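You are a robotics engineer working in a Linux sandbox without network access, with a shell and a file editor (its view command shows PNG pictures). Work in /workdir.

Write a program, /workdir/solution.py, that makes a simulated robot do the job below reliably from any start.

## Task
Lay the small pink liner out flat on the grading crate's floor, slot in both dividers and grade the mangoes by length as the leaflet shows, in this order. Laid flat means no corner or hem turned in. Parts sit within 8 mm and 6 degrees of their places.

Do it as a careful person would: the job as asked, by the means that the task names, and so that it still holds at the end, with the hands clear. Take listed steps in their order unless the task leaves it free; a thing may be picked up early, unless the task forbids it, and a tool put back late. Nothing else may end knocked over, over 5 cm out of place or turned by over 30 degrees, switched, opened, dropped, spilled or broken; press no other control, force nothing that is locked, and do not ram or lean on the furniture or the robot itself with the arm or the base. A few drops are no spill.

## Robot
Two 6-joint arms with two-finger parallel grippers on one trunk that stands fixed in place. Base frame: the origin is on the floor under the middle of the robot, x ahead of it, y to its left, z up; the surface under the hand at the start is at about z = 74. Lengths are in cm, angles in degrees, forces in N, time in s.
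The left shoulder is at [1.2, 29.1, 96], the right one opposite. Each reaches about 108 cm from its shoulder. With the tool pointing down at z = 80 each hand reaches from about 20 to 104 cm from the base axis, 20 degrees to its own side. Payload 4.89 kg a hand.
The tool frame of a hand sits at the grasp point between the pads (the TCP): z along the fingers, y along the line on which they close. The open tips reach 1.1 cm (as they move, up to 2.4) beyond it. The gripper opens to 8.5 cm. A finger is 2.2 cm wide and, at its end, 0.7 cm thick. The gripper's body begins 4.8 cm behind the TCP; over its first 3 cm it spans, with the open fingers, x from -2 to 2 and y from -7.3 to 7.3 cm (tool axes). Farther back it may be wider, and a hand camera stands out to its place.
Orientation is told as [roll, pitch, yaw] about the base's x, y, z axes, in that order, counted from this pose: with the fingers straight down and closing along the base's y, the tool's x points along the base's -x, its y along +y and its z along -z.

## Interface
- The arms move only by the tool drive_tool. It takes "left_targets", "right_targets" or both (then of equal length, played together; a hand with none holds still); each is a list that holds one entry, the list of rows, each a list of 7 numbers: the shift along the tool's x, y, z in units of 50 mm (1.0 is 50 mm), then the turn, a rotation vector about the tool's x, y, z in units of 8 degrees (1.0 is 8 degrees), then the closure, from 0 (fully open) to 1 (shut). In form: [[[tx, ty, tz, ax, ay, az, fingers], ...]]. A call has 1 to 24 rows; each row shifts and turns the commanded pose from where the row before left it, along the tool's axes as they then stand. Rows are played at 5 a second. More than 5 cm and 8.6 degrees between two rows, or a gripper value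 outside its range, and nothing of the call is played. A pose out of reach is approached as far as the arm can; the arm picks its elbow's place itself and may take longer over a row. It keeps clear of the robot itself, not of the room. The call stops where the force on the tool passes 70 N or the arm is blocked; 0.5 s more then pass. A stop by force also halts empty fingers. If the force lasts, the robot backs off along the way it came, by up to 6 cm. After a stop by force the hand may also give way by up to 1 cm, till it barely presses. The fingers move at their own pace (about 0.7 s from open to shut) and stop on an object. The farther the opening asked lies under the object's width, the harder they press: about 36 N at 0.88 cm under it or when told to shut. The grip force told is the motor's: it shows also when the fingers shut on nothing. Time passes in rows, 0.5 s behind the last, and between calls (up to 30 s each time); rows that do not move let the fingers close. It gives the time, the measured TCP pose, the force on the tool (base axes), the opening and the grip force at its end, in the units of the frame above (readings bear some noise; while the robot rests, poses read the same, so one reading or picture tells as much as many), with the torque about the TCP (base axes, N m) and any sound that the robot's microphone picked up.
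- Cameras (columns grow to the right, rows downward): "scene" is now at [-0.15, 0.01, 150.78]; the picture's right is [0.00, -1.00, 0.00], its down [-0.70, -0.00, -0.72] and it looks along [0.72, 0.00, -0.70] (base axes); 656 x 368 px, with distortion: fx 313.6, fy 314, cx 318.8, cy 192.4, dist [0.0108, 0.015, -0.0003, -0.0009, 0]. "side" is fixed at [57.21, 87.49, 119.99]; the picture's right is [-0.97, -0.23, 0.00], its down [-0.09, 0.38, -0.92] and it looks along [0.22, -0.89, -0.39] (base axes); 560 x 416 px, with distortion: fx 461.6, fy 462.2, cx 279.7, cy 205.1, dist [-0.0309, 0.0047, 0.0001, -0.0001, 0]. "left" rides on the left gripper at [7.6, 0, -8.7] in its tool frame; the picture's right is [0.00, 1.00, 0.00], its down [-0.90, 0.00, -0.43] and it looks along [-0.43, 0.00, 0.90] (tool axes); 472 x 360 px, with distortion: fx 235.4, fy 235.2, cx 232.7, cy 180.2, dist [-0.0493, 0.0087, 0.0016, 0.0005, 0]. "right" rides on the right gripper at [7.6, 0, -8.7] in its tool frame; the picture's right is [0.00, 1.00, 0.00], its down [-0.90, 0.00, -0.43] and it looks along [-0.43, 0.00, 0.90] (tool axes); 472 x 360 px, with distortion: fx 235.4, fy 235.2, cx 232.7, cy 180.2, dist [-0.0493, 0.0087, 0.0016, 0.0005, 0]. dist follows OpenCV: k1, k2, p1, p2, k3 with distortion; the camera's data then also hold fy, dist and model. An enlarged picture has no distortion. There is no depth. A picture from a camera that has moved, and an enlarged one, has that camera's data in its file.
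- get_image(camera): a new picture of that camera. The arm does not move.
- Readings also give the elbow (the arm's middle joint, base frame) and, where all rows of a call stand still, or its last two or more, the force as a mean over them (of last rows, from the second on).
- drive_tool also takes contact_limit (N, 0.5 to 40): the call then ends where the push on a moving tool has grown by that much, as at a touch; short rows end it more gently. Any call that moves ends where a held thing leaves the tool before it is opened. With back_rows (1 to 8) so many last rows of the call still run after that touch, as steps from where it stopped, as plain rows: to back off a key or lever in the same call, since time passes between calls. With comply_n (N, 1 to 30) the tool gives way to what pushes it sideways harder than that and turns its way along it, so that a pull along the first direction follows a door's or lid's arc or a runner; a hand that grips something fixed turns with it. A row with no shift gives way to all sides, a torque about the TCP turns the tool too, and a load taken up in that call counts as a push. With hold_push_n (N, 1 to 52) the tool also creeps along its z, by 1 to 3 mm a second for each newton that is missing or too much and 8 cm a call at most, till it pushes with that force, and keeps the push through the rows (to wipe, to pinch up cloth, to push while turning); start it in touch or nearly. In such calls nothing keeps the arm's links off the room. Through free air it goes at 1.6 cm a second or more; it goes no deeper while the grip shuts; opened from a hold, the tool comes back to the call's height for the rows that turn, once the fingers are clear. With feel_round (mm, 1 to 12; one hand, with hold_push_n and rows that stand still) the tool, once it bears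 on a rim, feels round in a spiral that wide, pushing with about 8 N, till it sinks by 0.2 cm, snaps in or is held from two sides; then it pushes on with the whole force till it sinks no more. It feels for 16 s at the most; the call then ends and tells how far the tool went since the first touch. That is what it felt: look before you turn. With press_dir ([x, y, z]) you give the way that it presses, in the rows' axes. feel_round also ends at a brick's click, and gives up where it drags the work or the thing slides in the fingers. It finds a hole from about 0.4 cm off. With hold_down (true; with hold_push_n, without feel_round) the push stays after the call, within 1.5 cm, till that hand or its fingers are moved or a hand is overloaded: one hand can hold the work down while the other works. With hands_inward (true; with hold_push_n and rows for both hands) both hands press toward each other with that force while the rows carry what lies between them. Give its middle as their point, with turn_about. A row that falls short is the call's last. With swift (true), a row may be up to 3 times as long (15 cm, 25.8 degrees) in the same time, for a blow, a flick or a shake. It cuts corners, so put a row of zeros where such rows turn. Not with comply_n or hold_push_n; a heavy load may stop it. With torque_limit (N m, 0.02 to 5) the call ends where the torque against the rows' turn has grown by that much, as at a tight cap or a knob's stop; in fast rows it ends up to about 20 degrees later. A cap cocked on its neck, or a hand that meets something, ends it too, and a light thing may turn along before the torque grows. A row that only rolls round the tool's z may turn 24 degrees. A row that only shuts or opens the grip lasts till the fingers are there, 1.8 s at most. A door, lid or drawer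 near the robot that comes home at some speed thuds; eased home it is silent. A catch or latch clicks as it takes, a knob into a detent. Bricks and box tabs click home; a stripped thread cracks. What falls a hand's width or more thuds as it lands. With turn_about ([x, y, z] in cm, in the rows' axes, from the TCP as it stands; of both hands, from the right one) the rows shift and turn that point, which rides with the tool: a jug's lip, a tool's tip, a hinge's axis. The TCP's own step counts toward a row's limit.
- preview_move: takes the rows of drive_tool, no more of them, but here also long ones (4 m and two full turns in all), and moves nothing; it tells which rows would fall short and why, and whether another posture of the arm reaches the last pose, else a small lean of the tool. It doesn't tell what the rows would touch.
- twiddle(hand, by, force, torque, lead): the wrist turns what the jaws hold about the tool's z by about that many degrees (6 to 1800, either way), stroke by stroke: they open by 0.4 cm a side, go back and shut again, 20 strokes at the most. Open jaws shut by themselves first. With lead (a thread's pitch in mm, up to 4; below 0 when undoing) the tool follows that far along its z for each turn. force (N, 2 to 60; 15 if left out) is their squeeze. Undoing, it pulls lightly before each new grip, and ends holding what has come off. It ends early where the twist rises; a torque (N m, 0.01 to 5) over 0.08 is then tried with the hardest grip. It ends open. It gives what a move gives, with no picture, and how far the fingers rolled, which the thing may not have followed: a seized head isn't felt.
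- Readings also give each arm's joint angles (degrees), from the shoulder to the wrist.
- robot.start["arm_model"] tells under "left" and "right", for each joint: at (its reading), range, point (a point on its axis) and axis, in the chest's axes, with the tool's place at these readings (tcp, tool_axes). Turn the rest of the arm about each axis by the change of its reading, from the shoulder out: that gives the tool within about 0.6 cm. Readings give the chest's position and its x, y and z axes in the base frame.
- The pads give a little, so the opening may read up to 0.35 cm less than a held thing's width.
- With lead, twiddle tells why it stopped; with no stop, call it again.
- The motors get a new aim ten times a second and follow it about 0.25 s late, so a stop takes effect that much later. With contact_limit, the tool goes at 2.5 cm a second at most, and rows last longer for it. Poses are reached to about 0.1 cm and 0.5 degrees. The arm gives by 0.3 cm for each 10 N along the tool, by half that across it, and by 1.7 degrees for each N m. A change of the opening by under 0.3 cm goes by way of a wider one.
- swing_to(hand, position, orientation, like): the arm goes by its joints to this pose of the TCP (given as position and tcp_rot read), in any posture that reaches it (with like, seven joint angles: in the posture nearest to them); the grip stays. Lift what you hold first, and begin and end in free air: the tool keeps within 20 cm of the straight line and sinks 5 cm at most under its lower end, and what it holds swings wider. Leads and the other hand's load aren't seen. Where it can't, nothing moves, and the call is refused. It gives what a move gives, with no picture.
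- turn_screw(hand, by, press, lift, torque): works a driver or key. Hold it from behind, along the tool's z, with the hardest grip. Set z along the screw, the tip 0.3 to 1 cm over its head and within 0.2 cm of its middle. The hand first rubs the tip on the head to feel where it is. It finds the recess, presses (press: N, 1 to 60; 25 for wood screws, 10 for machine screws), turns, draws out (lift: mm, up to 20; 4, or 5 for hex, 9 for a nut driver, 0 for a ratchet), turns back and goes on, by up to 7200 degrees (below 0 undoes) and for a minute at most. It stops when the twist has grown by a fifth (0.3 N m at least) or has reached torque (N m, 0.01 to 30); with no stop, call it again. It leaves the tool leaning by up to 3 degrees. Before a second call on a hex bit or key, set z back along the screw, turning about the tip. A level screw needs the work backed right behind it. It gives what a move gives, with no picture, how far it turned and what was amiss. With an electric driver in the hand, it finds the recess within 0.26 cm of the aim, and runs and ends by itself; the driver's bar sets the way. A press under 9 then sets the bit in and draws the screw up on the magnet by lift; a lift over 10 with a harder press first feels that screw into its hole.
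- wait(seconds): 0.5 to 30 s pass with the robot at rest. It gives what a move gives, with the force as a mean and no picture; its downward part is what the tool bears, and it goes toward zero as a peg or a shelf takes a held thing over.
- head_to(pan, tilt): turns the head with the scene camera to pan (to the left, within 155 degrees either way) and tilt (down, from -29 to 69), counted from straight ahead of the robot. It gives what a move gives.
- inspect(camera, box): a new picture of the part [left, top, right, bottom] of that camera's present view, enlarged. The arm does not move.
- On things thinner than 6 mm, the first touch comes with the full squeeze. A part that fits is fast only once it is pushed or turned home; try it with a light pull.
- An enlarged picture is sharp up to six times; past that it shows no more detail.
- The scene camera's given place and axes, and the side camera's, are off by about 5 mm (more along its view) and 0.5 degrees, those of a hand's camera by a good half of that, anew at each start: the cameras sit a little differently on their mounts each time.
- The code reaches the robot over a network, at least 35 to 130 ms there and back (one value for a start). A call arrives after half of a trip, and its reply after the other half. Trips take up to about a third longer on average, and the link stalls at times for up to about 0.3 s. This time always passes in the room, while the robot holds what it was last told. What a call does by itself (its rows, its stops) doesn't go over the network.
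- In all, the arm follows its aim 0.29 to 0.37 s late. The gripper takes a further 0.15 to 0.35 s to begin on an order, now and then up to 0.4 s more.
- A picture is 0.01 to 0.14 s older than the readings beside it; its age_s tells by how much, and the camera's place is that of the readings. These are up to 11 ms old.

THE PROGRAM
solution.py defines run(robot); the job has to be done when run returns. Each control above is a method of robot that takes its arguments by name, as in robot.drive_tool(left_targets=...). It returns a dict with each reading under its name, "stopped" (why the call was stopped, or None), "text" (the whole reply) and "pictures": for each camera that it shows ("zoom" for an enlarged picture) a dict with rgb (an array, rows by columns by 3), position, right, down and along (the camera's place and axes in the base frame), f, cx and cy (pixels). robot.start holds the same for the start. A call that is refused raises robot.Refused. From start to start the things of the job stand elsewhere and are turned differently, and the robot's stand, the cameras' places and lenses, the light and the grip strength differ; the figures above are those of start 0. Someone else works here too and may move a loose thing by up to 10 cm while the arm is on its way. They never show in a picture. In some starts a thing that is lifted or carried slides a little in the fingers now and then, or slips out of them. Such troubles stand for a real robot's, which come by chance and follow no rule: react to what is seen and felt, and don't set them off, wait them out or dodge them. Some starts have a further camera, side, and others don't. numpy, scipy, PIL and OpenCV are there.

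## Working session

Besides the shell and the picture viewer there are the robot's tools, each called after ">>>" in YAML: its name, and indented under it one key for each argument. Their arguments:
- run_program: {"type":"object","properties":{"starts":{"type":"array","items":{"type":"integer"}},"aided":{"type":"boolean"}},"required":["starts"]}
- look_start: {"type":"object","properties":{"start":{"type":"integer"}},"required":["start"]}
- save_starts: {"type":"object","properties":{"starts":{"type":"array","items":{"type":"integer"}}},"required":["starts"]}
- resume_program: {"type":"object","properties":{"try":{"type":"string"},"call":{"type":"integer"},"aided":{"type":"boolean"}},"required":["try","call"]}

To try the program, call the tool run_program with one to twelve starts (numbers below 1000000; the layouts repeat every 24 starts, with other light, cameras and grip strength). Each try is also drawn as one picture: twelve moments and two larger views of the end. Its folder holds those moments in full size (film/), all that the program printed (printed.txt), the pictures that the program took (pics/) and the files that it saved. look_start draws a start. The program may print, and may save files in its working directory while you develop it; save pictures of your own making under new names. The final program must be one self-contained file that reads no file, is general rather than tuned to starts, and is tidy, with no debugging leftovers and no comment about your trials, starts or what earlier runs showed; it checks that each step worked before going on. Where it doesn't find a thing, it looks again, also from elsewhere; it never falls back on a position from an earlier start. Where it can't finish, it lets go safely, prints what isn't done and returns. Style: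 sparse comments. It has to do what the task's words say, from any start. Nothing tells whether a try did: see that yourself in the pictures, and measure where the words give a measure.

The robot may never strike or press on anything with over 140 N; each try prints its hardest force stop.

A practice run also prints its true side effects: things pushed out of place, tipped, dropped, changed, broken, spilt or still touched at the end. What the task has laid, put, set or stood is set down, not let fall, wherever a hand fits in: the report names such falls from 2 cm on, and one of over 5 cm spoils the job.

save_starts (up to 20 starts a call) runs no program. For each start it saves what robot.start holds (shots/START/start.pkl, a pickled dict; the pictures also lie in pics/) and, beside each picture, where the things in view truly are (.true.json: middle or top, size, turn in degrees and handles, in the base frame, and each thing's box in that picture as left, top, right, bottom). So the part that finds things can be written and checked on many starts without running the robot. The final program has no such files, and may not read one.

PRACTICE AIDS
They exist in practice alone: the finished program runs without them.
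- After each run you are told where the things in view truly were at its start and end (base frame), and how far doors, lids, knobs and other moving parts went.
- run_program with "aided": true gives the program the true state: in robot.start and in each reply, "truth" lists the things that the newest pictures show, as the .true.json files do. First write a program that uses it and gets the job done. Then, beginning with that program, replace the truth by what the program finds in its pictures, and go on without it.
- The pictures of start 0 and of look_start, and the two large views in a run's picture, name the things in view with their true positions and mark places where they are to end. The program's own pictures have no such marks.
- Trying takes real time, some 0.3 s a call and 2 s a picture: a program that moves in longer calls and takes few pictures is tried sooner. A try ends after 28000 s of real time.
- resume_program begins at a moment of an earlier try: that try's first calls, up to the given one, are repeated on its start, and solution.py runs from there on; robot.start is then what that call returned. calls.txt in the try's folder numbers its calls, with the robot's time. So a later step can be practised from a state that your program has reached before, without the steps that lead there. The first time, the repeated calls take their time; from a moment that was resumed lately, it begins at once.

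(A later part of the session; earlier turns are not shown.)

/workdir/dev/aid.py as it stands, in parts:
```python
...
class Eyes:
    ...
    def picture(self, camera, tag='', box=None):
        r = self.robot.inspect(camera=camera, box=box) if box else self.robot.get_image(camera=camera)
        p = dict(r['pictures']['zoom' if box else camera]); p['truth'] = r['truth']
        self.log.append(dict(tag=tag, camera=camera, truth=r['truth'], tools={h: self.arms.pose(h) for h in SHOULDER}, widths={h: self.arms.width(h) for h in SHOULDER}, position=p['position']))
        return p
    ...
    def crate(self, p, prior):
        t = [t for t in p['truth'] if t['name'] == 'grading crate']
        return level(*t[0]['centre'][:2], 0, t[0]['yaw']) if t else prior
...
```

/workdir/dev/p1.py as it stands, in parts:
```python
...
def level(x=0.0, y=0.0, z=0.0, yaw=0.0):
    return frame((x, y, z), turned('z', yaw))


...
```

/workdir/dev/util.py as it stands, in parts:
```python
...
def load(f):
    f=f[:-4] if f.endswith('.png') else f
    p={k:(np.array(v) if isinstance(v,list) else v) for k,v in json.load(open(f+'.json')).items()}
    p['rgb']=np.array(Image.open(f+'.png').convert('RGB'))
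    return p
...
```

```bash
cd /workdir; cat dev/aid.py; cat dev/p3.py
```

```text
import pickle
class Eyes:
    def __init__(self, robot, arms):
        self.robot, self.arms, self.log = robot, arms, []
        self.truth = robot.start['truth']
    def picture(self, camera, tag='', box=None):
        r = self.robot.inspect(camera=camera, box=box) if box else self.robot.get_image(camera=camera)
        p = dict(r['pictures']['zoom' if box else camera]); p['truth'] = r['truth']
        self.log.append(dict(tag=tag, camera=camera, truth=r['truth'], tools={h: self.arms.pose(h) for h in SHOULDER}, widths={h: self.arms.width(h) for h in SHOULDER}, position=p['position']))
        return p
    def dump(self):
        pickle.dump(self.log, open('log.pkl', 'wb'))
    def named(self, p, name): return [t for t in p['truth'] if name in t['name'] and 'centre' in t]
    def rough_crate(self):
        self.scene = self.picture('scene', 'scene')
        uv = np.array([t['box'] for t in self.scene['truth'] if 'box' in t and 'leaflet' not in t['name']])
        self.picture('scene', 'zoom', [int(v) for v in (*np.maximum(uv[:, :2].min(0) - 15, 0), *(uv[:, 2:].max(0) + 15))])
        return self.crate(self.scene, None)
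    def crate(self, p, prior):
        t = [t for t in p['truth'] if t['name'] == 'grading crate']
        return level(*t[0]['centre'][:2], 0, t[0]['yaw']) if t else prior
    def calibrate(self, views, prior): return self.crate(views[-1][1], prior)
    def rough_liner(self): return self.liner(self.scene, level(z=TABLE))
    def liner(self, p, prior):
        K = np.array(self.named(p, 'liner')[0]['own_corners']); d = K[1] + K[2] - K[0] - K[3]
        print('liner', K.tolist(), self.named(p, 'liner')[0]['top_z'], self.named(p, 'liner')[0]['lies_open'])
        return level(*K.mean(0)[:2], prior[2, 3], np.degrees(np.arctan2(d[1], d[0])))
    def table_edge(self, p, sheet): return level(59 if sheet[0, 3] < 82.5 else 64, sheet[1, 3], TABLE)
    def liner_tip(self, p, pose):
        K = np.array(self.named(p, 'liner')[0]['own_corners']); return (K[1] + K[2]) / 2
    def rough_dividers(self): return np.mean([t['centre'] for t in self.named(self.scene, 'crate divider')], 0)
    def dividers(self, p): return [level(*t['centre'], t['yaw']) for t in self.named(p, 'crate divider')]
    def divider(self, p, prior):
        d = min(self.dividers(p), key=lambda d: apart(d, prior)[0])
        print('divider', d[:3, 3], yaw_of(d))
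        return d if apart(d, prior)[1] < 90 else d @ level(yaw=180)
    def rough_mangoes(self):
        P = np.array([t['centre'] for t in self.named(self.scene, 'mango')]); lo, hi = P.min(0), P.max(0)
        return [np.array([x, (lo[1] + hi[1]) / 2, 76.3]) for x in (lo[0] + 5, (lo[0] + hi[0]) / 2 + 3, hi[0] - 1)]
    def mangoes(self, p, job):
        for t in self.named(p, 'mango'):
            g = [g for g in GRADES if t['name'].startswith(g.name)][0]; T = level(*t['centre'], t['yaw'])
            m = [m for m in job.mangoes if m.grade is g and apart(m.pose, T)[0] < 3.5]
            if not m: m = [Mango(g, T)]; job.mangoes += m
            m[0].pose = T; m[0].tilt = t['tilt']
    def tilt(self, m): return m.tilt


# ---------------------------------------------------------------- the job

class Job:
    def __init__(self, robot):
        self.arms = Arms(robot)
        self.eyes = Eyes(robot, self.arms)
        self.crate = None
        self.dividers = []
        self.mangoes = []
        self.spots = []

    def obstacles(self, without=None):
        return Obstacles(self.crate, [d for d in self.dividers if d is not without],
                         [m for m in self.mangoes if m is not without])

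    def use(self, hand):
        self.arms.rest('left' if hand == 'right' else 'right')

    def look(self, hand, target, distance, yaws=(0,), tag=''):
        self.use(hand)
        if not self.arms.travel(hand, view_pose(hand, np.asarray(target, float), distance, yaws), FULL_OPENING):
            raise Trouble('the arm was held up on its way to look')
        return self.eyes.picture(hand, tag)

    def across(self):
        """Hand yaws that lay the crate's length across the picture, the handier one first."""
        yaw = wrap(yaw_of(self.crate) + 90, 180)
        return (yaw,) if abs(yaw) < 60 else (yaw, yaw + 180)

    # ---- crate

    def find_crate(self):
        for hand in SHOULDER:
            self.arms.rest(hand)
        self.crate = self.eyes.rough_crate()
        middle = place(self.crate, (0, 0, FLOOR))
        yaw = self.across()[0]
        views = [('left', self.look('left', middle, distance, (yaw + turn,), 'cal'))
                 for distance, turn in ((36, 0), (26, -70))]
        views += [('right', self.look('right', middle, distance, (yaw + turn,), 'cal'))
                  for distance, turn in ((26, -70), (26, 70), (38, 0))]
        self.crate = self.eyes.calibrate(views, self.crate)

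    def check_crate(self):
        picture = self.look('right', place(self.crate, (0, 0, FLOOR)), 40, self.across(), 'crate')
        self.crate = self.eyes.crate(picture, self.crate)
        return picture

    # ---- liner

    def slide(self, hand, sheet, goal, surface):
        """Press on the middle of the sheet with both fingertips and slide it to the goal."""
        turn = wrap(yaw_of(goal) - yaw_of(sheet), 180)
        yaw = wrap(yaw_of(sheet), 90)
        above = tool((*sheet[:2, 3], surface + 3), yaw=yaw)
        self.arms.travel(hand, above, FULL_OPENING)
        self.arms.touch(hand, at_height(above, surface), 2)
        end = tool((*goal[:2, 3], self.arms.pose(hand)[2, 3]), yaw=yaw + turn)
        self.arms.move(hand, (None, None, 2), (end, None, 4), (None, None, 2), step=1.0, turn=3, hold_push_n=3)
        self.arms.move(hand, shifted(self.arms.pose(hand), 4 * UP), step=1.5)

    def lay_liner(self):
        arms = self.arms
        sheet = self.eyes.rough_liner()
        picture = self.look('left', place(sheet, (-8, 0, 0)), 36, tag='liner')
        sheet = self.eyes.liner(picture, sheet)
        edge = self.eyes.table_edge(picture, sheet)
        self.slide('left', sheet, edge @ level(LINER[0] / 2 - 6.0), TABLE)
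        picture = self.look('left', place(edge, (3, 0, 0)), 34, tag='slid')
        sheet = self.eyes.liner(picture, sheet)
        hem = at_height(sheet @ level(-LINER[0] / 2), 0)

        def jaws(x, z, tilt=47):
            return hem @ tool((x, 0, z), -tilt, 0, 90)

        arms.travel('left', jaws(2, TABLE + 14, 20), 7.0)
        arms.move('left', jaws(0.2, TABLE + 6), jaws(0.2, TABLE + 1))
        arms.move('left', jaws(4, TABLE + 1), step=1.0)
        arms.move('left', *[(jaws(4 - 2.3 * k, TABLE + 1 + 1.6 * k), 7 * (1 - k)) for k in np.linspace(0.1, 1, 10)],
                  (None, 0, 3))
        self.eyes.picture('left', 'scooped')
        arms.move('left', jaws(4, TABLE + 12), jaws(10, TABLE + 24, 50), jaws(14, TABLE + 43, 52), step=2.0)
        lane = at_height(self.crate, 0)
        if lane[:2, 0] @ (1, -1) < 0:
            lane = lane @ level(yaw=180)

        def over(x, z, tilt, y=0.0):
            return lane @ tool((x, y, z), -tilt, 0, 90)

        arms.move('left', (over(-11, TABLE + 43, 52), None), (None, None, 4), step=2.0, turn=4)
        tip = self.eyes.liner_tip(self.eyes.picture('left', 'hang'), arms.pose('left'))
        x, y, z = local(lane, tip) - local(lane, arms.pose('left')[:3, 3])
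        first = np.array([16.0 - x, FLOOR + 1 - z, 52, -y])
        last = np.array([-13.3, FLOOR + 12.8, 47, 0])
        way = [over(*(first + (last - first) * (1 - (1 - k) ** 1.4, k, k, 1))) for k in (0.25, 0.5, 0.75, 1)]
        arms.move('left', over(*(first + (-1, 10, 0, 0))), over(*first), *way, step=1.2)
        arms.grip('left', 1.5)
        arms.move('left', over(-14.3, FLOOR + 13.6, 5), over(-14.3, CLEAR + 1, 0), step=1.0, turn=4)
        for _ in range(3):
            picture = self.check_crate()
            goal = at_height(self.crate, FLOOR)
            sheet = self.eyes.liner(picture, goal)
            off, askew = apart(sheet, goal, 180)
            if off < 0.3 and askew < 1:
                break
            self.slide('right', sheet, goal, FLOOR)

    # ---- dividers

    def slot(self, index):
        return self.crate @ level(SLOTS[index], 0, SEATED, 90)

    def divider_grasp(self, hand, source, goal):
        grasps, costs = divider_grasps()
        obstacles = self.obstacles(source)
        top = CLEAR + 4.5
        taking = clearances(hand, source @ grasps, 2.4, obstacles, top)
        options = []
        for end in (goal, goal @ level(yaw=180)):
            gaps = np.minimum(taking, clearances(hand, end @ grasps, 2.4, obstacles, top))
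            wrist = np.abs(arm_state(hand, source @ grasps)[2]) + np.abs(arm_state(hand, end @ grasps)[2])
            scores = np.where(gaps > 0.1, np.minimum(gaps, 0.4) - costs - 0.0005 * wrist, -np.inf)
            options.append((scores.max(), grasps[scores.argmax()], end))
        score, grasp, end = max(options, key=lambda option: option[0])
        return (grasp, end) if np.isfinite(score) else None

    def move_divider(self, hand, index, slot):
        arms = self.arms
        self.use(hand)
        source = self.dividers[index]
        grasp, goal = self.divider_grasp(hand, source, self.slot(slot))
        arms.travel(hand, shifted(source @ grasp, 6 * UP), 2.4)
        source = self.eyes.divider(self.eyes.picture(hand, 'divnear'), source)
        arms.move(hand, shifted(source @ grasp, 3 * UP), step=2)
        arms.touch(hand, source @ grasp, 5, step=1.0)
        print('divider grip', arms.grip(hand, 0))
        high = RIM + DIVIDER[2] / 2 + 2
        arms.move(hand, at_height(source, high) @ grasp, step=1.5)
        arms.travel(hand, at_height(goal, high) @ grasp, step=3)
        self.eyes.picture(hand, 'divheld')
        other = 'left' if hand == 'right' else 'right'
        facing = goal[:3, 1] * np.sign(goal[:2, 1] @ (SHOULDER[other] - goal[:3, 3])[:2])
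        if abs(facing[1]) > 0.7:
            yaw = np.degrees(np.arctan2(-facing[1], -facing[0]))
            spy = tool(at_height(goal, high + 6)[:3, 3] + 27 * facing + (-6, 0, 0), 0, -45, yaw)
            if reachable(other, spy):
                arms.travel(other, spy)
                self.eyes.picture(other, 'divside')
        self.eyes.picture('scene', 'divscene')
        left = arms.touch(hand, shifted(goal, -0.4 * UP) @ grasp, 6)
        print('divider left', left, arms.state[hand + '_force'])
        arms.grip(hand, 2.4)
        arms.move(hand, shifted(arms.pose(hand), 8 * UP), step=2)
        self.dividers[index] = self.eyes.divider(self.eyes.picture(hand, 'divin'), goal)

    def slot_dividers(self):
        rough = self.eyes.rough_dividers()
        picture = self.look('left', rough, 36, tag='holder')
        self.dividers = self.eyes.dividers(picture)
        order = sorted((0, 1), key=lambda k: -arm_state('left', self.slot(k) @ tool((0, 0, 0)))[0])
        far, near = order
        self.check_crate()
        if self.divider_grasp('left', self.dividers[0], self.slot(far)):
            self.move_divider('left', 0, far)
        else:
            self.move_divider('left', 0, near)
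            self.check_crate()
            self.move_divider('right', 0, far)
        self.check_crate()
        self.move_divider('left', 1, near)
        self.check_crate()

    # ---- mangoes

    def berth(self, grade, y):
        return self.crate @ level(grade.bay, y, FLOOR + grade.middle + 0.05)

    def in_crate(self, pose):
        x, y, _ = local(self.crate, pose[:3, 3])
        return abs(x) < 18.4 and abs(y) < 12.7

    def opening(self, grade, pose):
        return grade.width + (0.5 if self.in_crate(pose) else 1.0)

    def free_spots(self, mango):
        """A few poses on the table with room for the mango to be set down and taken anew."""
        grade, others = mango.grade, self.obstacles(mango)
        spine = np.outer(np.linspace(-0.5, 0.5, 5), (grade.length - grade.width, 0, 0))
        found = []
        for turn in (0, 90, -90):
            poses = [level(*spot, TABLE + grade.middle, yaw_of(mango.pose) + turn) for spot in self.spots]
            gaps = [others.distance(at_height(pose, TABLE + 4)[:3, 3] + spine @ pose[:3, :3].T).min() for pose in poses]
            ranked = sorted(zip(gaps, poses), key=lambda pair: -pair[0])
            found += [pose for gap, pose in ranked[:2] if gap > grade.width / 2 + 0.6]
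        return found

    def route(self, mango, row):
        """Value and first hop (hand, grasp, goal) of the best way to bring a mango to its row."""
        grade, others = mango.grade, self.obstacles(mango)
        grasps, costs = mango_grasps(grade)
        known = {}

        def gaps(hand, pose):
            if (hand, id(pose)) not in known:
                known[hand, id(pose)] = clearances(hand, pose @ grasps, self.opening(grade, pose),
                                                   others.around(pose), CLEAR)
            return known[hand, id(pose)]

        def hop(source, goal):
            options = []
            for hand in ('right', 'left'):
                gap = np.minimum(gaps(hand, source), gaps(hand, goal))
                wrist = np.abs(arm_state(hand, source @ grasps)[2]) + np.abs(arm_state(hand, goal @ grasps)[2])
                value = np.where(gap > 0.05, np.minimum(gap, 0.5) - 0.75 - costs - 0.0002 * wrist, -np.inf)
                options.append((value.max() - 0.05 * (hand == 'left'), (hand, grasps[value.argmax()], goal)))
            return max(options, key=lambda option: option[0])

        def chain(*poses):
            hops = [hop(a, b) for a, b in zip(poses, poses[1:])]
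            return sum(value for value, _ in hops), hops[0][1]

        goal = self.berth(grade, row)
        stage = self.berth(grade, 0.55 * row)
        routes = [chain(mango.pose, goal)]
        if abs(row) > 1 and apart(mango.pose, stage)[0] > 1.5:
            routes.append(chain(mango.pose, stage, goal))
        if max(value for value, _ in routes) < -0.8:
            for spot in self.free_spots(mango):
                routes += [chain(mango.pose, spot, goal), chain(mango.pose, spot, stage, goal)]
        return max(routes, key=lambda route: route[0])

    def carry_mango(self, mango, hand, grasp, goal):
        arms, grade = self.arms, mango.grade
        self.use(hand)
        taking = mango.pose @ grasp
        outward = way_out(taking)
        arms.travel(hand, shifted(taking, 9 * outward), self.opening(grade, mango.pose))
        self.eyes.picture(hand, 'near')
        left = arms.touch(hand, taking, 4, step=1.0)
        width = arms.grip(hand, grade.width - 0.8)
        print(' take', round(left, 2), width, arms.state[hand + '_gripper_force'], arms.state[hand + '_force'])
        putting = goal @ grasp
        if self.in_crate(mango.pose) and apart(mango.pose, goal)[0] < 5:
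            arms.move(hand, shifted(taking, UP), shifted(putting, UP), step=1.0)
        else:
            arms.move(hand, shifted(taking, 3 * UP), step=1.5)
            arms.travel(hand, at_height(putting, CLEAR), step=3)
        self.eyes.picture(hand, 'held')
        left = arms.touch(hand, shifted(putting, -0.3 * UP), 2.5)
        print(' put', round(left, 2), arms.width(hand), arms.state[hand + '_force'])
        arms.grip(hand, self.opening(grade, goal))
        here = arms.pose(hand)
        arms.move(hand, shifted(here, 5 * way_out(here)), step=1.5)
        mango.pose = goal

    def look_into_bay(self, grade):
        yaw = yaw_of(self.crate)
        picture = self.look('right', self.berth(grade, 0)[:3, 3], 28, (yaw, yaw + 180), 'bay')
        self.crate = self.eyes.crate(picture, self.crate)
        self.eyes.mangoes(picture, self)

    def survey(self):
        for target in self.eyes.rough_mangoes():
            self.eyes.mangoes(self.look('right', target, 36, tag='survey'), self)
        self.spots = [m.pose[:2, 3] for m in self.mangoes if reachable('right', tool((*m.pose[:2, 3], CLEAR)))]

    def sits(self, mango, row, shift=0.4, turn=3.5):
        off, askew = apart(mango.pose, self.berth(mango.grade, row))
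        return off < shift and askew < turn

    def fill_bay(self, grade):
        for _ in range(9):
            own = [m for m in self.mangoes if m.grade is grade]
            rows = [row for row in ROWS if not any(self.sits(m, row) for m in own)]
            loose = [m for m in own if not any(self.sits(m, row) for row in ROWS)]
            if not rows:
                return
            inside = [m for m in loose if self.in_crate(m.pose)]
            if inside:
                mango = inside[0]
                pairs = [(mango, min(rows, key=lambda row: apart(mango.pose, self.berth(grade, row))[0]))]
            else:
                pairs = list(product(loose, [row for row in rows if abs(row) > 1] or rows))
            (value, (hand, grasp, goal)), mango = max(((self.route(m, row), m) for m, row in pairs),
                                                      key=lambda option: option[0][0])
            print(grade.name, mango.pose[:2, 3].round(1), round(value, 2), hand, Rotation.from_matrix(grasp[:3, :3] @ DOWN).as_euler('yxz', degrees=True).round(), '->', local(self.crate, goal[:3, 3]).round(1))
            if not np.isfinite(value):
                raise Trouble(f'no way to bring a {grade.name} mango to its place')
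            if not self.in_crate(mango.pose):
                self.eyes.mangoes(self.look('right', mango.pose[:3, 3], 24, (wrap(yaw_of(mango.pose), 180),), 'mango'), self)
            self.carry_mango(mango, hand, grasp, goal)
            if self.in_crate(goal):
                self.look_into_bay(grade)
            else:
                self.eyes.mangoes(self.look('right', mango.pose[:3, 3], 24, tag='mango'), self)
            print(' now', local(self.crate, mango.pose[:3, 3]).round(2), round(wrap(yaw_of(mango.pose) - yaw_of(self.crate)), 1), self.eyes.tilt(mango), 'crate', self.crate[:2, 3].round(2))

    def grade_mangoes(self):
        self.survey()
        for grade in GRADES:
            self.fill_bay(grade)


def run(robot):
    job = Job(robot)
    try:
        job.find_crate()
        job.lay_liner()
        job.slot_dividers()
        job.grade_mangoes()
        job.check_crate()
    except Trouble as trouble:
        print('Not done:', trouble)
    finally:
        job.eyes.dump()
    for hand in SHOULDER:
        job.arms.rest(hand)
```

>>> run_program:
  starts: [0,13,16,4]
  aided: true

```text
start 0: the program crashed; ended at 5 s after 3 calls; force stops 0; side effects: none; picture: runs/016_start0/film.png
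truly, at the start (base frame, cm): small pink liner middle [80.0, 40.5, 74.1], its own corners [[63.9, 29.5, 74.0], [96.8, 30.7, 74.0], [96.1, 51.5, 74.0], [63.1, 50.4, 74.0]], 100% lying open; grading crate's floor top [79.0, -3.0, 74.8], turned -90.0 degrees; crate divider middle [88.2, 25.7, 79.1], turned -6.0 degrees; crate divider middle [87.8, 22.1, 79.1], turned -6.0 degrees; long netted mango middle [69.4, -30.0, 76.5], turned 7.0 degrees; long netted mango middle [96.4, -39.7, 76.5], turned 174.0 degrees; long netted mango middle [80.7, -50.7, 76.5], turned -21.0 degrees; medium netted mango middle [84.3, -30.4, 76.3], turned -176.0 degrees; medium netted mango middle [68.1, -39.0, 76.3], turned -3.0 degrees; medium netted mango middle [98.2, -51.1, 76.3], turned 7.0 degrees; short netted mango middle [105.5, -20.4, 76.1], turned 14.0 degrees; short netted mango middle [80.2, -39.7, 76.1], turned 180.0 degrees; short netted mango middle [65.8, -50.4, 76.1], turned 164.0 degrees; grading crate middle [79.0, -3.0, 79.5], turned -90.0 degrees
truly, at the end (base frame, cm): small pink liner middle [80.0, 40.5, 74.1], its own corners [[63.9, 29.5, 74.0], [96.8, 30.7, 74.0], [96.1, 51.5, 74.0], [63.1, 50.4, 74.0]], 100% lying open; grading crate's floor top [79.0, -3.0, 74.8], turned -90.0 degrees; crate divider middle [88.2, 25.7, 79.1], turned -6.0 degrees; crate divider middle [87.8, 22.1, 79.1], turned -6.0 degrees; long netted mango middle [69.4, -30.0, 76.5], turned 7.0 degrees; long netted mango middle [96.4, -39.7, 76.5], turned 174.0 degrees; long netted mango middle [80.7, -50.7, 76.5], turned -21.0 degrees; medium netted mango middle [84.3, -30.4, 76.3], turned -176.0 degrees; medium netted mango middle [68.1, -39.0, 76.3], turned -3.0 degrees; medium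 netted mango middle [98.2, -51.1, 76.3], turned 7.0 degrees; short netted mango middle [105.5, -20.4, 76.1], turned 14.0 degrees; short netted mango middle [80.2, -39.7, 76.1], turned 180.0 degrees; short netted mango middle [65.8, -50.4, 76.1], turned 164.0 degrees
Traceback (most recent call last):
  File "solution.py", line 689, in run
    job.find_crate()
    ~~~~~~~~~~~~~~^^
  File "solution.py", line 417, in find_crate
    self.crate = self.eyes.rough_crate()
                 ~~~~~~~~~~~~~~~~~~~~~^^
  File "solution.py", line 351, in rough_crate
    self.picture('scene', 'zoom', [int(v) for v in (*np.maximum(uv[:, :2].min(0) - 15, 0), *(uv[:, 2:].max(0) + 15))])
                                                                ~~^^^^^^^
IndexError: too many indices for array: array is 1-dimensional, but 2 were indexed

start 13: the program crashed; ended at 5 s after 3 calls; force stops 0; side effects: none; picture: runs/016_start13/film.png
truly, at the start (base frame, cm): small pink liner middle [80.0, 30.5, 74.1], its own corners [[63.9, 19.5, 74.0], [96.9, 20.7, 74.0], [96.1, 41.5, 74.0], [63.1, 40.4, 74.0]], 100% lying open; grading crate's floor top [80.1, -18.0, 74.8], turned -5.0 degrees; crate divider middle [86.7, 12.2, 79.1], turned -11.0 degrees; crate divider middle [86.0, 8.7, 79.1], turned -11.0 degrees; long netted mango middle [69.2, -39.8, 76.5], turned 3.0 degrees; long netted mango middle [95.0, -48.9, 76.5], turned -177.0 degrees; long netted mango middle [80.0, -58.9, 76.5], turned 3.0 degrees; medium netted mango middle [83.6, -39.7, 76.3], turned 180.0 degrees; medium netted mango middle [67.0, -47.7, 76.3], turned 3.0 degrees; medium netted mango middle [94.5, -59.4, 76.3], turned 25.0 degrees; short netted mango middle [102.2, -40.1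, 76.1], turned -7.0 degrees; short netted mango middle [82.2, -48.0, 76.1], turned -164.0 degrees; short netted mango middle [66.4, -57.1, 76.1], turned 170.0 degrees; grading crate middle [80.1, -18.0, 79.5], turned -5.0 degrees; divider holder middle [86.4, 10.4, 75.1], turned -11.0 degrees
truly, at the end (base frame, cm): small pink liner middle [80.0, 30.5, 74.1], its own corners [[63.9, 19.5, 74.0], [96.9, 20.7, 74.0], [96.1, 41.5, 74.0], [63.1, 40.4, 74.0]], 100% lying open; grading crate's floor top [80.1, -18.0, 74.8], turned -5.0 degrees; crate divider middle [86.7, 12.2, 79.1], turned -11.0 degrees; crate divider middle [86.0, 8.7, 79.1], turned -11.0 degrees; long netted mango middle [69.2, -39.8, 76.5], turned 3.0 degrees; long netted mango middle [95.0, -48.9, 76.5], turned -177.0 degrees; long netted mango middle [80.0, -58.9, 76.5], turned 3.0 degrees; medium netted mango middle [83.6, -39.7, 76.3], turned 180.0 degrees; medium netted mango middle [67.0, -47.7, 76.3], turned 3.0 degrees; medium netted mango middle [94.5, -59.4, 76.3], turned 25.0 degrees; short netted mango middle [102.2, -40.1, 76.1], turned -7.0 degrees; short netted mango middle [82.2, -48.0, 76.1], turned -164.0 degrees; short netted mango middle [66.4, -57.1, 76.1], turned 170.0 degrees
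Traceback (most recent call last):
  File "solution.py", line 689, in run
    job.find_crate()
    ~~~~~~~~~~~~~~^^
  File "solution.py", line 417, in find_crate
    self.crate = self.eyes.rough_crate()
                 ~~~~~~~~~~~~~~~~~~~~~^^
  File "solution.py", line 351, in rough_crate
    self.picture('scene', 'zoom', [int(v) for v in (*np.maximum(uv[:, :2].min(0) - 15, 0), *(uv[:, 2:].max(0) + 15))])
                                                                ~~^^^^^^^
IndexError: too many indices for array: array is 1-dimensional, but 2 were indexed

start 16: the program crashed; ended at 5 s after 3 calls; force stops 0; side effects: none; picture: runs/016_start16/film.png
truly, at the start (base frame, cm): small pink liner middle [80.0, 40.5, 74.1], its own corners [[63.9, 29.5, 74.0], [96.8, 30.7, 74.0], [96.1, 51.5, 74.0], [63.1, 50.4, 74.0]], 100% lying open; grading crate's floor top [80.1, -4.1, 74.8], turned -179.0 degrees; crate divider middle [76.3, 18.9, 79.1], turned 9.0 degrees; crate divider middle [76.8, 15.3, 79.1], turned 9.0 degrees; long netted mango middle [69.2, -27.8, 76.5], turned 24.0 degrees; long netted mango middle [96.2, -39.5, 76.5], turned 176.0 degrees; long netted mango middle [80.3, -47.8, 76.5], turned -3.0 degrees; medium netted mango middle [83.6, -28.6, 76.3], turned 173.0 degrees; medium netted mango middle [67.9, -38.3, 76.3], turned -3.0 degrees; medium netted mango middle [98.0, -51.4, 76.3], turned 8.0 degrees; short netted mango middle [102.2, -28.0, 76.1], turned -33.0 degrees; short netted mango middle [80.1, -38.0, 76.1], turned 178.0 degrees; short netted mango middle [65.1, -49.0, 76.1], turned 175.0 degrees; divider holder middle [76.5, 17.1, 75.1], turned 9.0 degrees; grading crate middle [80.1, -4.1, 79.5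], turned -179.0 degrees
truly, at the end (base frame, cm): small pink liner middle [80.0, 40.5, 74.1], its own corners [[63.9, 29.5, 74.0], [96.8, 30.7, 74.0], [96.1, 51.5, 74.0], [63.1, 50.4, 74.0]], 100% lying open; grading crate's floor top [80.1, -4.1, 74.8], turned -179.0 degrees; crate divider middle [76.3, 18.9, 79.1], turned 9.0 degrees; crate divider middle [76.8, 15.3, 79.1], turned 9.0 degrees; long netted mango middle [69.2, -27.8, 76.5], turned 24.0 degrees; long netted mango middle [96.2, -39.5, 76.5], turned 176.0 degrees; long netted mango middle [80.3, -47.8, 76.5], turned -3.0 degrees; medium netted mango middle [83.6, -28.6, 76.3], turned 173.0 degrees; medium netted mango middle [67.9, -38.3, 76.3], turned -3.0 degrees; medium netted mango middle [98.0, -51.4, 76.3], turned 8.0 degrees; short netted mango middle [102.2, -28.0, 76.1], turned -33.0 degrees; short netted mango middle [80.1, -38.0, 76.1], turned 178.0 degrees; short netted mango middle [65.1, -49.0, 76.1], turned 175.0 degrees; divider holder middle [76.5, 17.1, 75.1], turned 9.0 degrees
Traceback (most recent call last):
  File "solution.py", line 689, in run
    job.find_crate()
    ~~~~~~~~~~~~~~^^
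  File "solution.py", line 417, in find_crate
    self.crate = self.eyes.rough_crate()
                 ~~~~~~~~~~~~~~~~~~~~~^^
  File "solution.py", line 351, in rough_crate
    self.picture('scene', 'zoom', [int(v) for v in (*np.maximum(uv[:, :2].min(0) - 15, 0), *(uv[:, 2:].max(0) + 15))])
                                                                ~~^^^^^^^
IndexError: too many indices for array: array is 1-dimensional, but 2 were indexed

start 4: the program crashed; ended at 5 s after 3 calls; force stops 0; side effects: none; picture: runs/016_start4/film.png
truly, at the start (base frame, cm): small pink liner middle [85.0, 40.5, 74.1], its own corners [[68.9, 29.5, 74.0], [101.8, 30.7, 74.0], [101.1, 51.5, 74.0], [68.1, 50.4, 74.0]], 100% lying open; grading crate's floor top [84.0, -3.0, 74.8], turned -90.0 degrees; crate divider middle [80.6, 25.9, 79.1], turned -3.0 degrees; crate divider middle [80.4, 22.3, 79.1], turned -3.0 degrees; long netted mango middle [73.3, -30.2, 76.5], turned 3.0 degrees; long netted mango middle [98.8, -39.2, 76.5], turned 178.0 degrees; long netted mango middle [85.5, -50.9, 76.5], turned -17.0 degrees; medium netted mango middle [89.5, -30.9, 76.3], turned 179.0 degrees; medium netted mango middle [73.3, -38.8, 76.3], turned -4.0 degrees; medium netted mango middle [102.6, -50.8, 76.3], turned 25.0 degrees; short netted mango middle [102.9, -29.6, 76.1], turned -15.0 degrees; short netted mango middle [86.2, -41.5, 76.1], turned -180.0 degrees; short netted mango middle [72.1, -46.9, 76.1], turned -180.0 degrees; divider holder middle [80.5, 24.1, 75.1], turned -3.0 degrees; grading crate middle [84.0, -3.0, 79.5], turned -90.0 degrees
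truly, at the end (base frame, cm): small pink liner middle [85.0, 40.5, 74.1], its own corners [[68.9, 29.5, 74.0], [101.8, 30.7, 74.0], [101.1, 51.5, 74.0], [68.1, 50.4, 74.0]], 100% lying open; grading crate's floor top [84.0, -3.0, 74.8], turned -90.0 degrees; crate divider middle [80.6, 25.9, 79.1], turned -3.0 degrees; crate divider middle [80.4, 22.3, 79.1], turned -3.0 degrees; long netted mango middle [73.3, -30.2, 76.5], turned 3.0 degrees; long netted mango middle [98.8, -39.2, 76.5], turned 178.0 degrees; long netted mango middle [85.5, -50.9, 76.5], turned -17.0 degrees; medium netted mango middle [89.5, -30.9, 76.3], turned 179.0 degrees; medium netted mango middle [73.3, -38.8, 76.3], turned -4.0 degrees; medium netted mango middle [102.6, -50.8, 76.3], turned 25.0 degrees; short netted mango middle [102.9, -29.6, 76.1], turned -15.0 degrees; short netted mango middle [86.2, -41.5, 76.1], turned -180.0 degrees; short netted mango middle [72.1, -46.9, 76.1], turned -180.0 degrees; divider holder middle [80.5, 24.1, 75.1], turned -3.0 degrees
Traceback (most recent call last):
  File "solution.py", line 689, in run
    job.find_crate()
    ~~~~~~~~~~~~~~^^
  File "solution.py", line 417, in find_crate
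    self.crate = self.eyes.rough_crate()
                 ~~~~~~~~~~~~~~~~~~~~~^^
  File "solution.py", line 351, in rough_crate
    self.picture('scene', 'zoom', [int(v) for v in (*np.maximum(uv[:, :2].min(0) - 15, 0), *(uv[:, 2:].max(0) + 15))])
                                                                ~~^^^^^^^
IndexError: too many indices for array: array is 1-dimensional, but 2 were indexed
```

```bash
cd /workdir; python3 -c "
import pickle
L=pickle.load(open('runs/016_start0/log.pkl','rb'))
for t in L[0]['truth']: print(t)
"; ls runs/016_start0 runs/016_start0/pics
```

```text
{'name': 'small pink liner', 'centre': [80.0, 40.5, 74.1], 'corners': [[63.1, 50.4, 74.0], [63.9, 29.5, 74.0], [96.8, 30.7, 74.0], [96.1, 51.5, 74.0]], 'top_z': 74.6, 'own_corners': [[63.9, 29.5, 74.0], [96.8, 30.7, 74.0], [96.1, 51.5, 74.0], [63.1, 50.4, 74.0]], 'lies_open': 1.0}
{'name': "grading crate's floor", 'top': [79.0, -3.0, 74.8], 'size': [34.4, 23.0], 'yaw': -90.0}
{'name': 'crate divider', 'centre': [88.2, 25.7, 79.1], 'size': [23.6, 0.4, 9.4], 'yaw': -6.0, 'tilt': 0, 'foot_top_z': [74.4, 83.8]}
{'name': 'crate divider', 'centre': [87.8, 22.1, 79.1], 'size': [23.6, 0.4, 9.4], 'yaw': -6.0, 'tilt': 0, 'foot_top_z': [74.4, 83.8]}
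{'name': 'long netted mango', 'centre': [69.4, -30.0, 76.5], 'size': [12.2, 5.8, 5.3], 'yaw': 7.0, 'tilt': 6, 'foot_top_z': [73.2, 79.8]}
{'name': 'long netted mango', 'centre': [96.4, -39.7, 76.5], 'size': [12.2, 5.8, 5.3], 'yaw': 174.0, 'tilt': 6, 'foot_top_z': [73.2, 79.8]}
{'name': 'long netted mango', 'centre': [80.7, -50.7, 76.5], 'size': [12.2, 5.8, 5.3], 'yaw': -21.0, 'tilt': 6, 'foot_top_z': [73.2, 79.8]}
{'name': 'medium netted mango', 'centre': [84.3, -30.4, 76.3], 'size': [10.2, 5.3, 4.9], 'yaw': -176.0, 'tilt': 6, 'foot_top_z': [73.3, 79.3]}
{'name': 'medium netted mango', 'centre': [68.1, -39.0, 76.3], 'size': [10.2, 5.3, 4.9], 'yaw': -3.0, 'tilt': 6, 'foot_top_z': [73.3, 79.3]}
{'name': 'medium netted mango', 'centre': [98.2, -51.1, 76.3], 'size': [10.2, 5.3, 4.9], 'yaw': 7.0, 'tilt': 6, 'foot_top_z': [73.3, 79.3]}
{'name': 'short netted mango', 'centre': [105.5, -20.4, 76.1], 'size': [8.3, 4.8, 4.5], 'yaw': 14.0, 'tilt': 16, 'foot_top_z': [73.2, 79.0]}
{'name': 'short netted mango', 'centre': [80.2, -39.7, 76.1], 'size': [8.3, 4.8, 4.5], 'yaw': 180.0, 'tilt': 16, 'foot_top_z': [73.2, 79.0]}
{'name': 'short netted mango', 'centre': [65.8, -50.4, 76.1], 'size': [8.3, 4.8, 4.5], 'yaw': 164.0, 'tilt': 16, 'foot_top_z': [73.2, 79.0]}
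runs/016_start0:
calls.txt
film
film.png
log.pkl
pics
printed.txt
solution.py

runs/016_start0/pics:
000_left.json
000_left.png
000_right.json
000_right.png
000_scene.json
000_scene.png
000_side.json
000_side.png
004_scene.json
004_scene.png
```

```bash
cd /workdir; python3 - <<'E'
s=open('dev/aid.py').read()
old=s[s.index("        uv = np.array([t['box']"):s.index("        return self.crate(self.scene, None)")]
new='''        p = self.scene
        P = np.array([t['centre'] for t in p['truth'] if 'centre' in t and 'leaflet' not in t['name']]) - p['position']
        uv = np.c_[P @ p['right'], P @ p['down']] / (P @ p['along'])[:, None] * p['f'] + (p['cx'], p['cy'])
        self.picture('scene', 'zoom', [int(v) for v in (*np.maximum(uv.min(0) - 55, 0), *np.minimum(uv.max(0) + 55, (655, 367)))])
'''
open('dev/aid.py','w').write(s.replace(old,new))
E
cat dev/p1.py dev/aid.py dev/p3.py > solution.py; python3 -c "import solution"
```

```text
(no output)
```

>>> run_program:
  starts: [0,13,16,4]
  aided: true

```text
start 0: the program crashed; ended at 6 s after 4 calls; force stops 0; side effects: none; picture: runs/017_start0/film.png
truly, at the start (base frame, cm): small pink liner middle [80.0, 40.5, 74.1], its own corners [[63.9, 29.5, 74.0], [96.8, 30.7, 74.0], [96.1, 51.5, 74.0], [63.1, 50.4, 74.0]], 100% lying open; grading crate's floor top [79.0, -3.0, 74.8], turned -90.0 degrees; crate divider middle [88.2, 25.7, 79.1], turned -6.0 degrees; crate divider middle [87.8, 22.1, 79.1], turned -6.0 degrees; long netted mango middle [69.4, -30.0, 76.5], turned 7.0 degrees; long netted mango middle [96.4, -39.7, 76.5], turned 174.0 degrees; long netted mango middle [80.7, -50.7, 76.5], turned -21.0 degrees; medium netted mango middle [84.3, -30.4, 76.3], turned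 -176.0 degrees; medium netted mango middle [68.1, -39.0, 76.3], turned -3.0 degrees; medium netted mango middle [98.2, -51.1, 76.3], turned 7.0 degrees; short netted mango middle [105.5, -20.4, 76.1], turned 14.0 degrees; short netted mango middle [80.2, -39.7, 76.1], turned 180.0 degrees; short netted mango middle [65.8, -50.4, 76.1], turned 164.0 degrees; grading crate middle [79.0, -3.0, 79.5], turned -90.0 degrees
truly, at the end (base frame, cm): small pink liner middle [80.0, 40.5, 74.1], its own corners [[63.9, 29.5, 74.0], [96.8, 30.7, 74.0], [96.1, 51.5, 74.0], [63.1, 50.4, 74.0]], 100% lying open; grading crate's floor top [79.0, -3.0, 74.8], turned -90.0 degrees; crate divider middle [88.2, 25.7, 79.1], turned -6.0 degrees; crate divider middle [87.8, 22.1, 79.1], turned -6.0 degrees; long netted mango middle [69.4, -30.0, 76.5], turned 7.0 degrees; long netted mango middle [96.4, -39.7, 76.5], turned 174.0 degrees; long netted mango middle [80.7, -50.7, 76.5], turned -21.0 degrees; medium netted mango middle [84.3, -30.4, 76.3], turned -176.0 degrees; medium netted mango middle [68.1, -39.0, 76.3], turned -3.0 degrees; medium netted mango middle [98.2, -51.1, 76.3], turned 7.0 degrees; short netted mango middle [105.5, -20.4, 76.1], turned 14.0 degrees; short netted mango middle [80.2, -39.7, 76.1], turned 180.0 degrees; short netted mango middle [65.8, -50.4, 76.1], turned 164.0 degrees
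Traceback (most recent call last):
  File "solution.py", line 691, in run
    job.find_crate()
    ~~~~~~~~~~~~~~^^
  File "solution.py", line 420, in find_crate
    middle = place(self.crate, (0, 0, FLOOR))
  File "solution.py", line 83, in place
    return np.asarray(points) @ pose[:3, :3].T + pose[:3, 3]
                                ~~~~^^^^^^^^
TypeError: 'NoneType' object is not subscriptable

start 13: the program crashed; ended at 5 s after 4 calls; force stops 0; side effects: none; picture: runs/017_start13/film.png
truly, at the start (base frame, cm): small pink liner middle [80.0, 30.5, 74.1], its own corners [[63.9, 19.5, 74.0], [96.9, 20.7, 74.0], [96.1, 41.5, 74.0], [63.1, 40.4, 74.0]], 100% lying open; grading crate's floor top [80.1, -18.0, 74.8], turned -5.0 degrees; crate divider middle [86.7, 12.2, 79.1], turned -11.0 degrees; crate divider middle [86.0, 8.7, 79.1], turned -11.0 degrees; long netted mango middle [69.2, -39.8, 76.5], turned 3.0 degrees; long netted mango middle [95.0, -48.9, 76.5], turned -177.0 degrees; long netted mango middle [80.0, -58.9, 76.5], turned 3.0 degrees; medium netted mango middle [83.6, -39.7, 76.3], turned 180.0 degrees; medium netted mango middle [67.0, -47.7, 76.3], turned 3.0 degrees; medium netted mango middle [94.5, -59.4, 76.3], turned 25.0 degrees; short netted mango middle [102.2, -40.1, 76.1], turned -7.0 degrees; short netted mango middle [82.2, -48.0, 76.1], turned -164.0 degrees; short netted mango middle [66.4, -57.1, 76.1], turned 170.0 degrees; grading crate middle [80.1, -18.0, 79.5], turned -5.0 degrees; divider holder middle [86.4, 10.4, 75.1], turned -11.0 degrees
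truly, at the end (base frame, cm): small pink liner middle [80.0, 30.5, 74.1], its own corners [[63.9, 19.5, 74.0], [96.9, 20.7, 74.0], [96.1, 41.5, 74.0], [63.1, 40.4, 74.0]], 100% lying open; grading crate's floor top [80.1, -18.0, 74.8], turned -5.0 degrees; crate divider middle [86.7, 12.2, 79.1], turned -11.0 degrees; crate divider middle [86.0, 8.7, 79.1], turned -11.0 degrees; long netted mango middle [69.2, -39.8, 76.5], turned 3.0 degrees; long netted mango middle [95.0, -48.9, 76.5], turned -177.0 degrees; long netted mango middle [80.0, -58.9, 76.5], turned 3.0 degrees; medium netted mango middle [83.6, -39.7, 76.3], turned 180.0 degrees; medium netted mango middle [67.0, -47.7, 76.3], turned 3.0 degrees; medium netted mango middle [94.5, -59.4, 76.3], turned 25.0 degrees; short netted mango middle [102.2, -40.1, 76.1], turned -7.0 degrees; short netted mango middle [82.2, -48.0, 76.1], turned -164.0 degrees; short netted mango middle [66.4, -57.1, 76.1], turned 170.0 degrees
Traceback (most recent call last):
  File "solution.py", line 691, in run
    job.find_crate()
    ~~~~~~~~~~~~~~^^
  File "solution.py", line 420, in find_crate
    middle = place(self.crate, (0, 0, FLOOR))
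  File "solution.py", line 83, in place
    return np.asarray(points) @ pose[:3, :3].T + pose[:3, 3]
                                ~~~~^^^^^^^^
TypeError: 'NoneType' object is not subscriptable

start 16: the program crashed; ended at 5 s after 4 calls; force stops 0; side effects: none; picture: runs/017_start16/film.png
truly, at the start (base frame, cm): small pink liner middle [80.0, 40.5, 74.1], its own corners [[63.9, 29.5, 74.0], [96.8, 30.7, 74.0], [96.1, 51.5, 74.0], [63.1, 50.4, 74.0]], 100% lying open; grading crate's floor top [80.1, -4.1, 74.8], turned -179.0 degrees; crate divider middle [76.3, 18.9, 79.1], turned 9.0 degrees; crate divider middle [76.8, 15.3, 79.1], turned 9.0 degrees; long netted mango middle [69.2, -27.8, 76.5], turned 24.0 degrees; long netted mango middle [96.2, -39.5, 76.5], turned 176.0 degrees; long netted mango middle [80.3, -47.8, 76.5], turned -3.0 degrees; medium netted mango middle [83.6, -28.6, 76.3], turned 173.0 degrees; medium netted mango middle [67.9, -38.3, 76.3], turned -3.0 degrees; medium netted mango middle [98.0, -51.4, 76.3], turned 8.0 degrees; short netted mango middle [102.2, -28.0, 76.1], turned -33.0 degrees; short netted mango middle [80.1, -38.0, 76.1], turned 178.0 degrees; short netted mango middle [65.1, -49.0, 76.1], turned 175.0 degrees; divider holder middle [76.5, 17.1, 75.1], turned 9.0 degrees; grading crate middle [80.1, -4.1, 79.5], turned -179.0 degrees
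truly, at the end (base frame, cm): small pink liner middle [80.0, 40.5, 74.1], its own corners [[63.9, 29.5, 74.0], [96.8, 30.7, 74.0], [96.1, 51.5, 74.0], [63.1, 50.4, 74.0]], 100% lying open; grading crate's floor top [80.1, -4.1, 74.8], turned -179.0 degrees; crate divider middle [76.3, 18.9, 79.1], turned 9.0 degrees; crate divider middle [76.8, 15.3, 79.1], turned 9.0 degrees; long netted mango middle [69.2, -27.8, 76.5], turned 24.0 degrees; long netted mango middle [96.2, -39.5, 76.5], turned 176.0 degrees; long netted mango middle [80.3, -47.8, 76.5], turned -3.0 degrees; medium netted mango middle [83.6, -28.6, 76.3], turned 173.0 degrees; medium netted mango middle [67.9, -38.3, 76.3], turned -3.0 degrees; medium netted mango middle [98.0, -51.4, 76.3], turned 8.0 degrees; short netted mango middle [102.2, -28.0, 76.1], turned -33.0 degrees; short netted mango middle [80.1, -38.0, 76.1], turned 178.0 degrees; short netted mango middle [65.1, -49.0, 76.1], turned 175.0 degrees; divider holder middle [76.5, 17.1, 75.1], turned 9.0 degrees
Traceback (most recent call last):
  File "solution.py", line 691, in run
    job.find_crate()
    ~~~~~~~~~~~~~~^^
  File "solution.py", line 420, in find_crate
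    middle = place(self.crate, (0, 0, FLOOR))
  File "solution.py", line 83, in place
    return np.asarray(points) @ pose[:3, :3].T + pose[:3, 3]
                                ~~~~^^^^^^^^
TypeError: 'NoneType' object is not subscriptable

start 4: the program crashed; ended at 5 s after 4 calls; force stops 0; side effects: none; picture: runs/017_start4/film.png
truly, at the start (base frame, cm): small pink liner middle [85.0, 40.5, 74.1], its own corners [[68.9, 29.5, 74.0], [101.8, 30.7, 74.0], [101.1, 51.5, 74.0], [68.1, 50.4, 74.0]], 100% lying open; grading crate's floor top [84.0, -3.0, 74.8], turned -90.0 degrees; crate divider middle [80.6, 25.9, 79.1], turned -3.0 degrees; crate divider middle [80.4, 22.3, 79.1], turned -3.0 degrees; long netted mango middle [73.3, -30.2, 76.5], turned 3.0 degrees; long netted mango middle [98.8, -39.2, 76.5], turned 178.0 degrees; long netted mango middle [85.5, -50.9, 76.5], turned -17.0 degrees; medium netted mango middle [89.5, -30.9, 76.3], turned 179.0 degrees; medium netted mango middle [73.3, -38.8, 76.3], turned -4.0 degrees; medium netted mango middle [102.6, -50.8, 76.3], turned 25.0 degrees; short netted mango middle [102.9, -29.6, 76.1], turned -15.0 degrees; short netted mango middle [86.2, -41.5, 76.1], turned -180.0 degrees; short netted mango middle [72.1, -46.9, 76.1], turned -180.0 degrees; divider holder middle [80.5, 24.1, 75.1], turned -3.0 degrees; grading crate middle [84.0, -3.0, 79.5], turned -90.0 degrees
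truly, at the end (base frame, cm): small pink liner middle [85.0, 40.5, 74.1], its own corners [[68.9, 29.5, 74.0], [101.8, 30.7, 74.0], [101.1, 51.5, 74.0], [68.1, 50.4, 74.0]], 100% lying open; grading crate's floor top [84.0, -3.0, 74.8], turned -90.0 degrees; crate divider middle [80.6, 25.9, 79.1], turned -3.0 degrees; crate divider middle [80.4, 22.3, 79.1], turned -3.0 degrees; long netted mango middle [73.3, -30.2, 76.5], turned 3.0 degrees; long netted mango middle [98.8, -39.2, 76.5], turned 178.0 degrees; long netted mango middle [85.5, -50.9, 76.5], turned -17.0 degrees; medium netted mango middle [89.5, -30.9, 76.3], turned 179.0 degrees; medium netted mango middle [73.3, -38.8, 76.3], turned -4.0 degrees; medium netted mango middle [102.6, -50.8, 76.3], turned 25.0 degrees; short netted mango middle [102.9, -29.6, 76.1], turned -15.0 degrees; short netted mango middle [86.2, -41.5, 76.1], turned -180.0 degrees; short netted mango middle [72.1, -46.9, 76.1], turned -180.0 degrees; divider holder middle [80.5, 24.1, 75.1], turned -3.0 degrees
Traceback (most recent call last):
  File "solution.py", line 691, in run
    job.find_crate()
    ~~~~~~~~~~~~~~^^
  File "solution.py", line 420, in find_crate
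    middle = place(self.crate, (0, 0, FLOOR))
  File "solution.py", line 83, in place
    return np.asarray(points) @ pose[:3, :3].T + pose[:3, 3]
                                ~~~~^^^^^^^^
TypeError: 'NoneType' object is not subscriptable
```

```bash
cd /workdir; python3 - <<'E'
s=open('dev/aid.py').read()
s=s.replace('''t['name'] == 'grading crate']
        return level(*t[0]['centre'][:2], 0''','''t['name'] == "grading crate's floor"]
        return level(*t[0]['top'][:2], 0''')
open('dev/aid.py','w').write(s)
E
cat dev/p1.py dev/aid.py dev/p3.py > solution.py; python3 -c "import solution"
```

```text
(no output)
```

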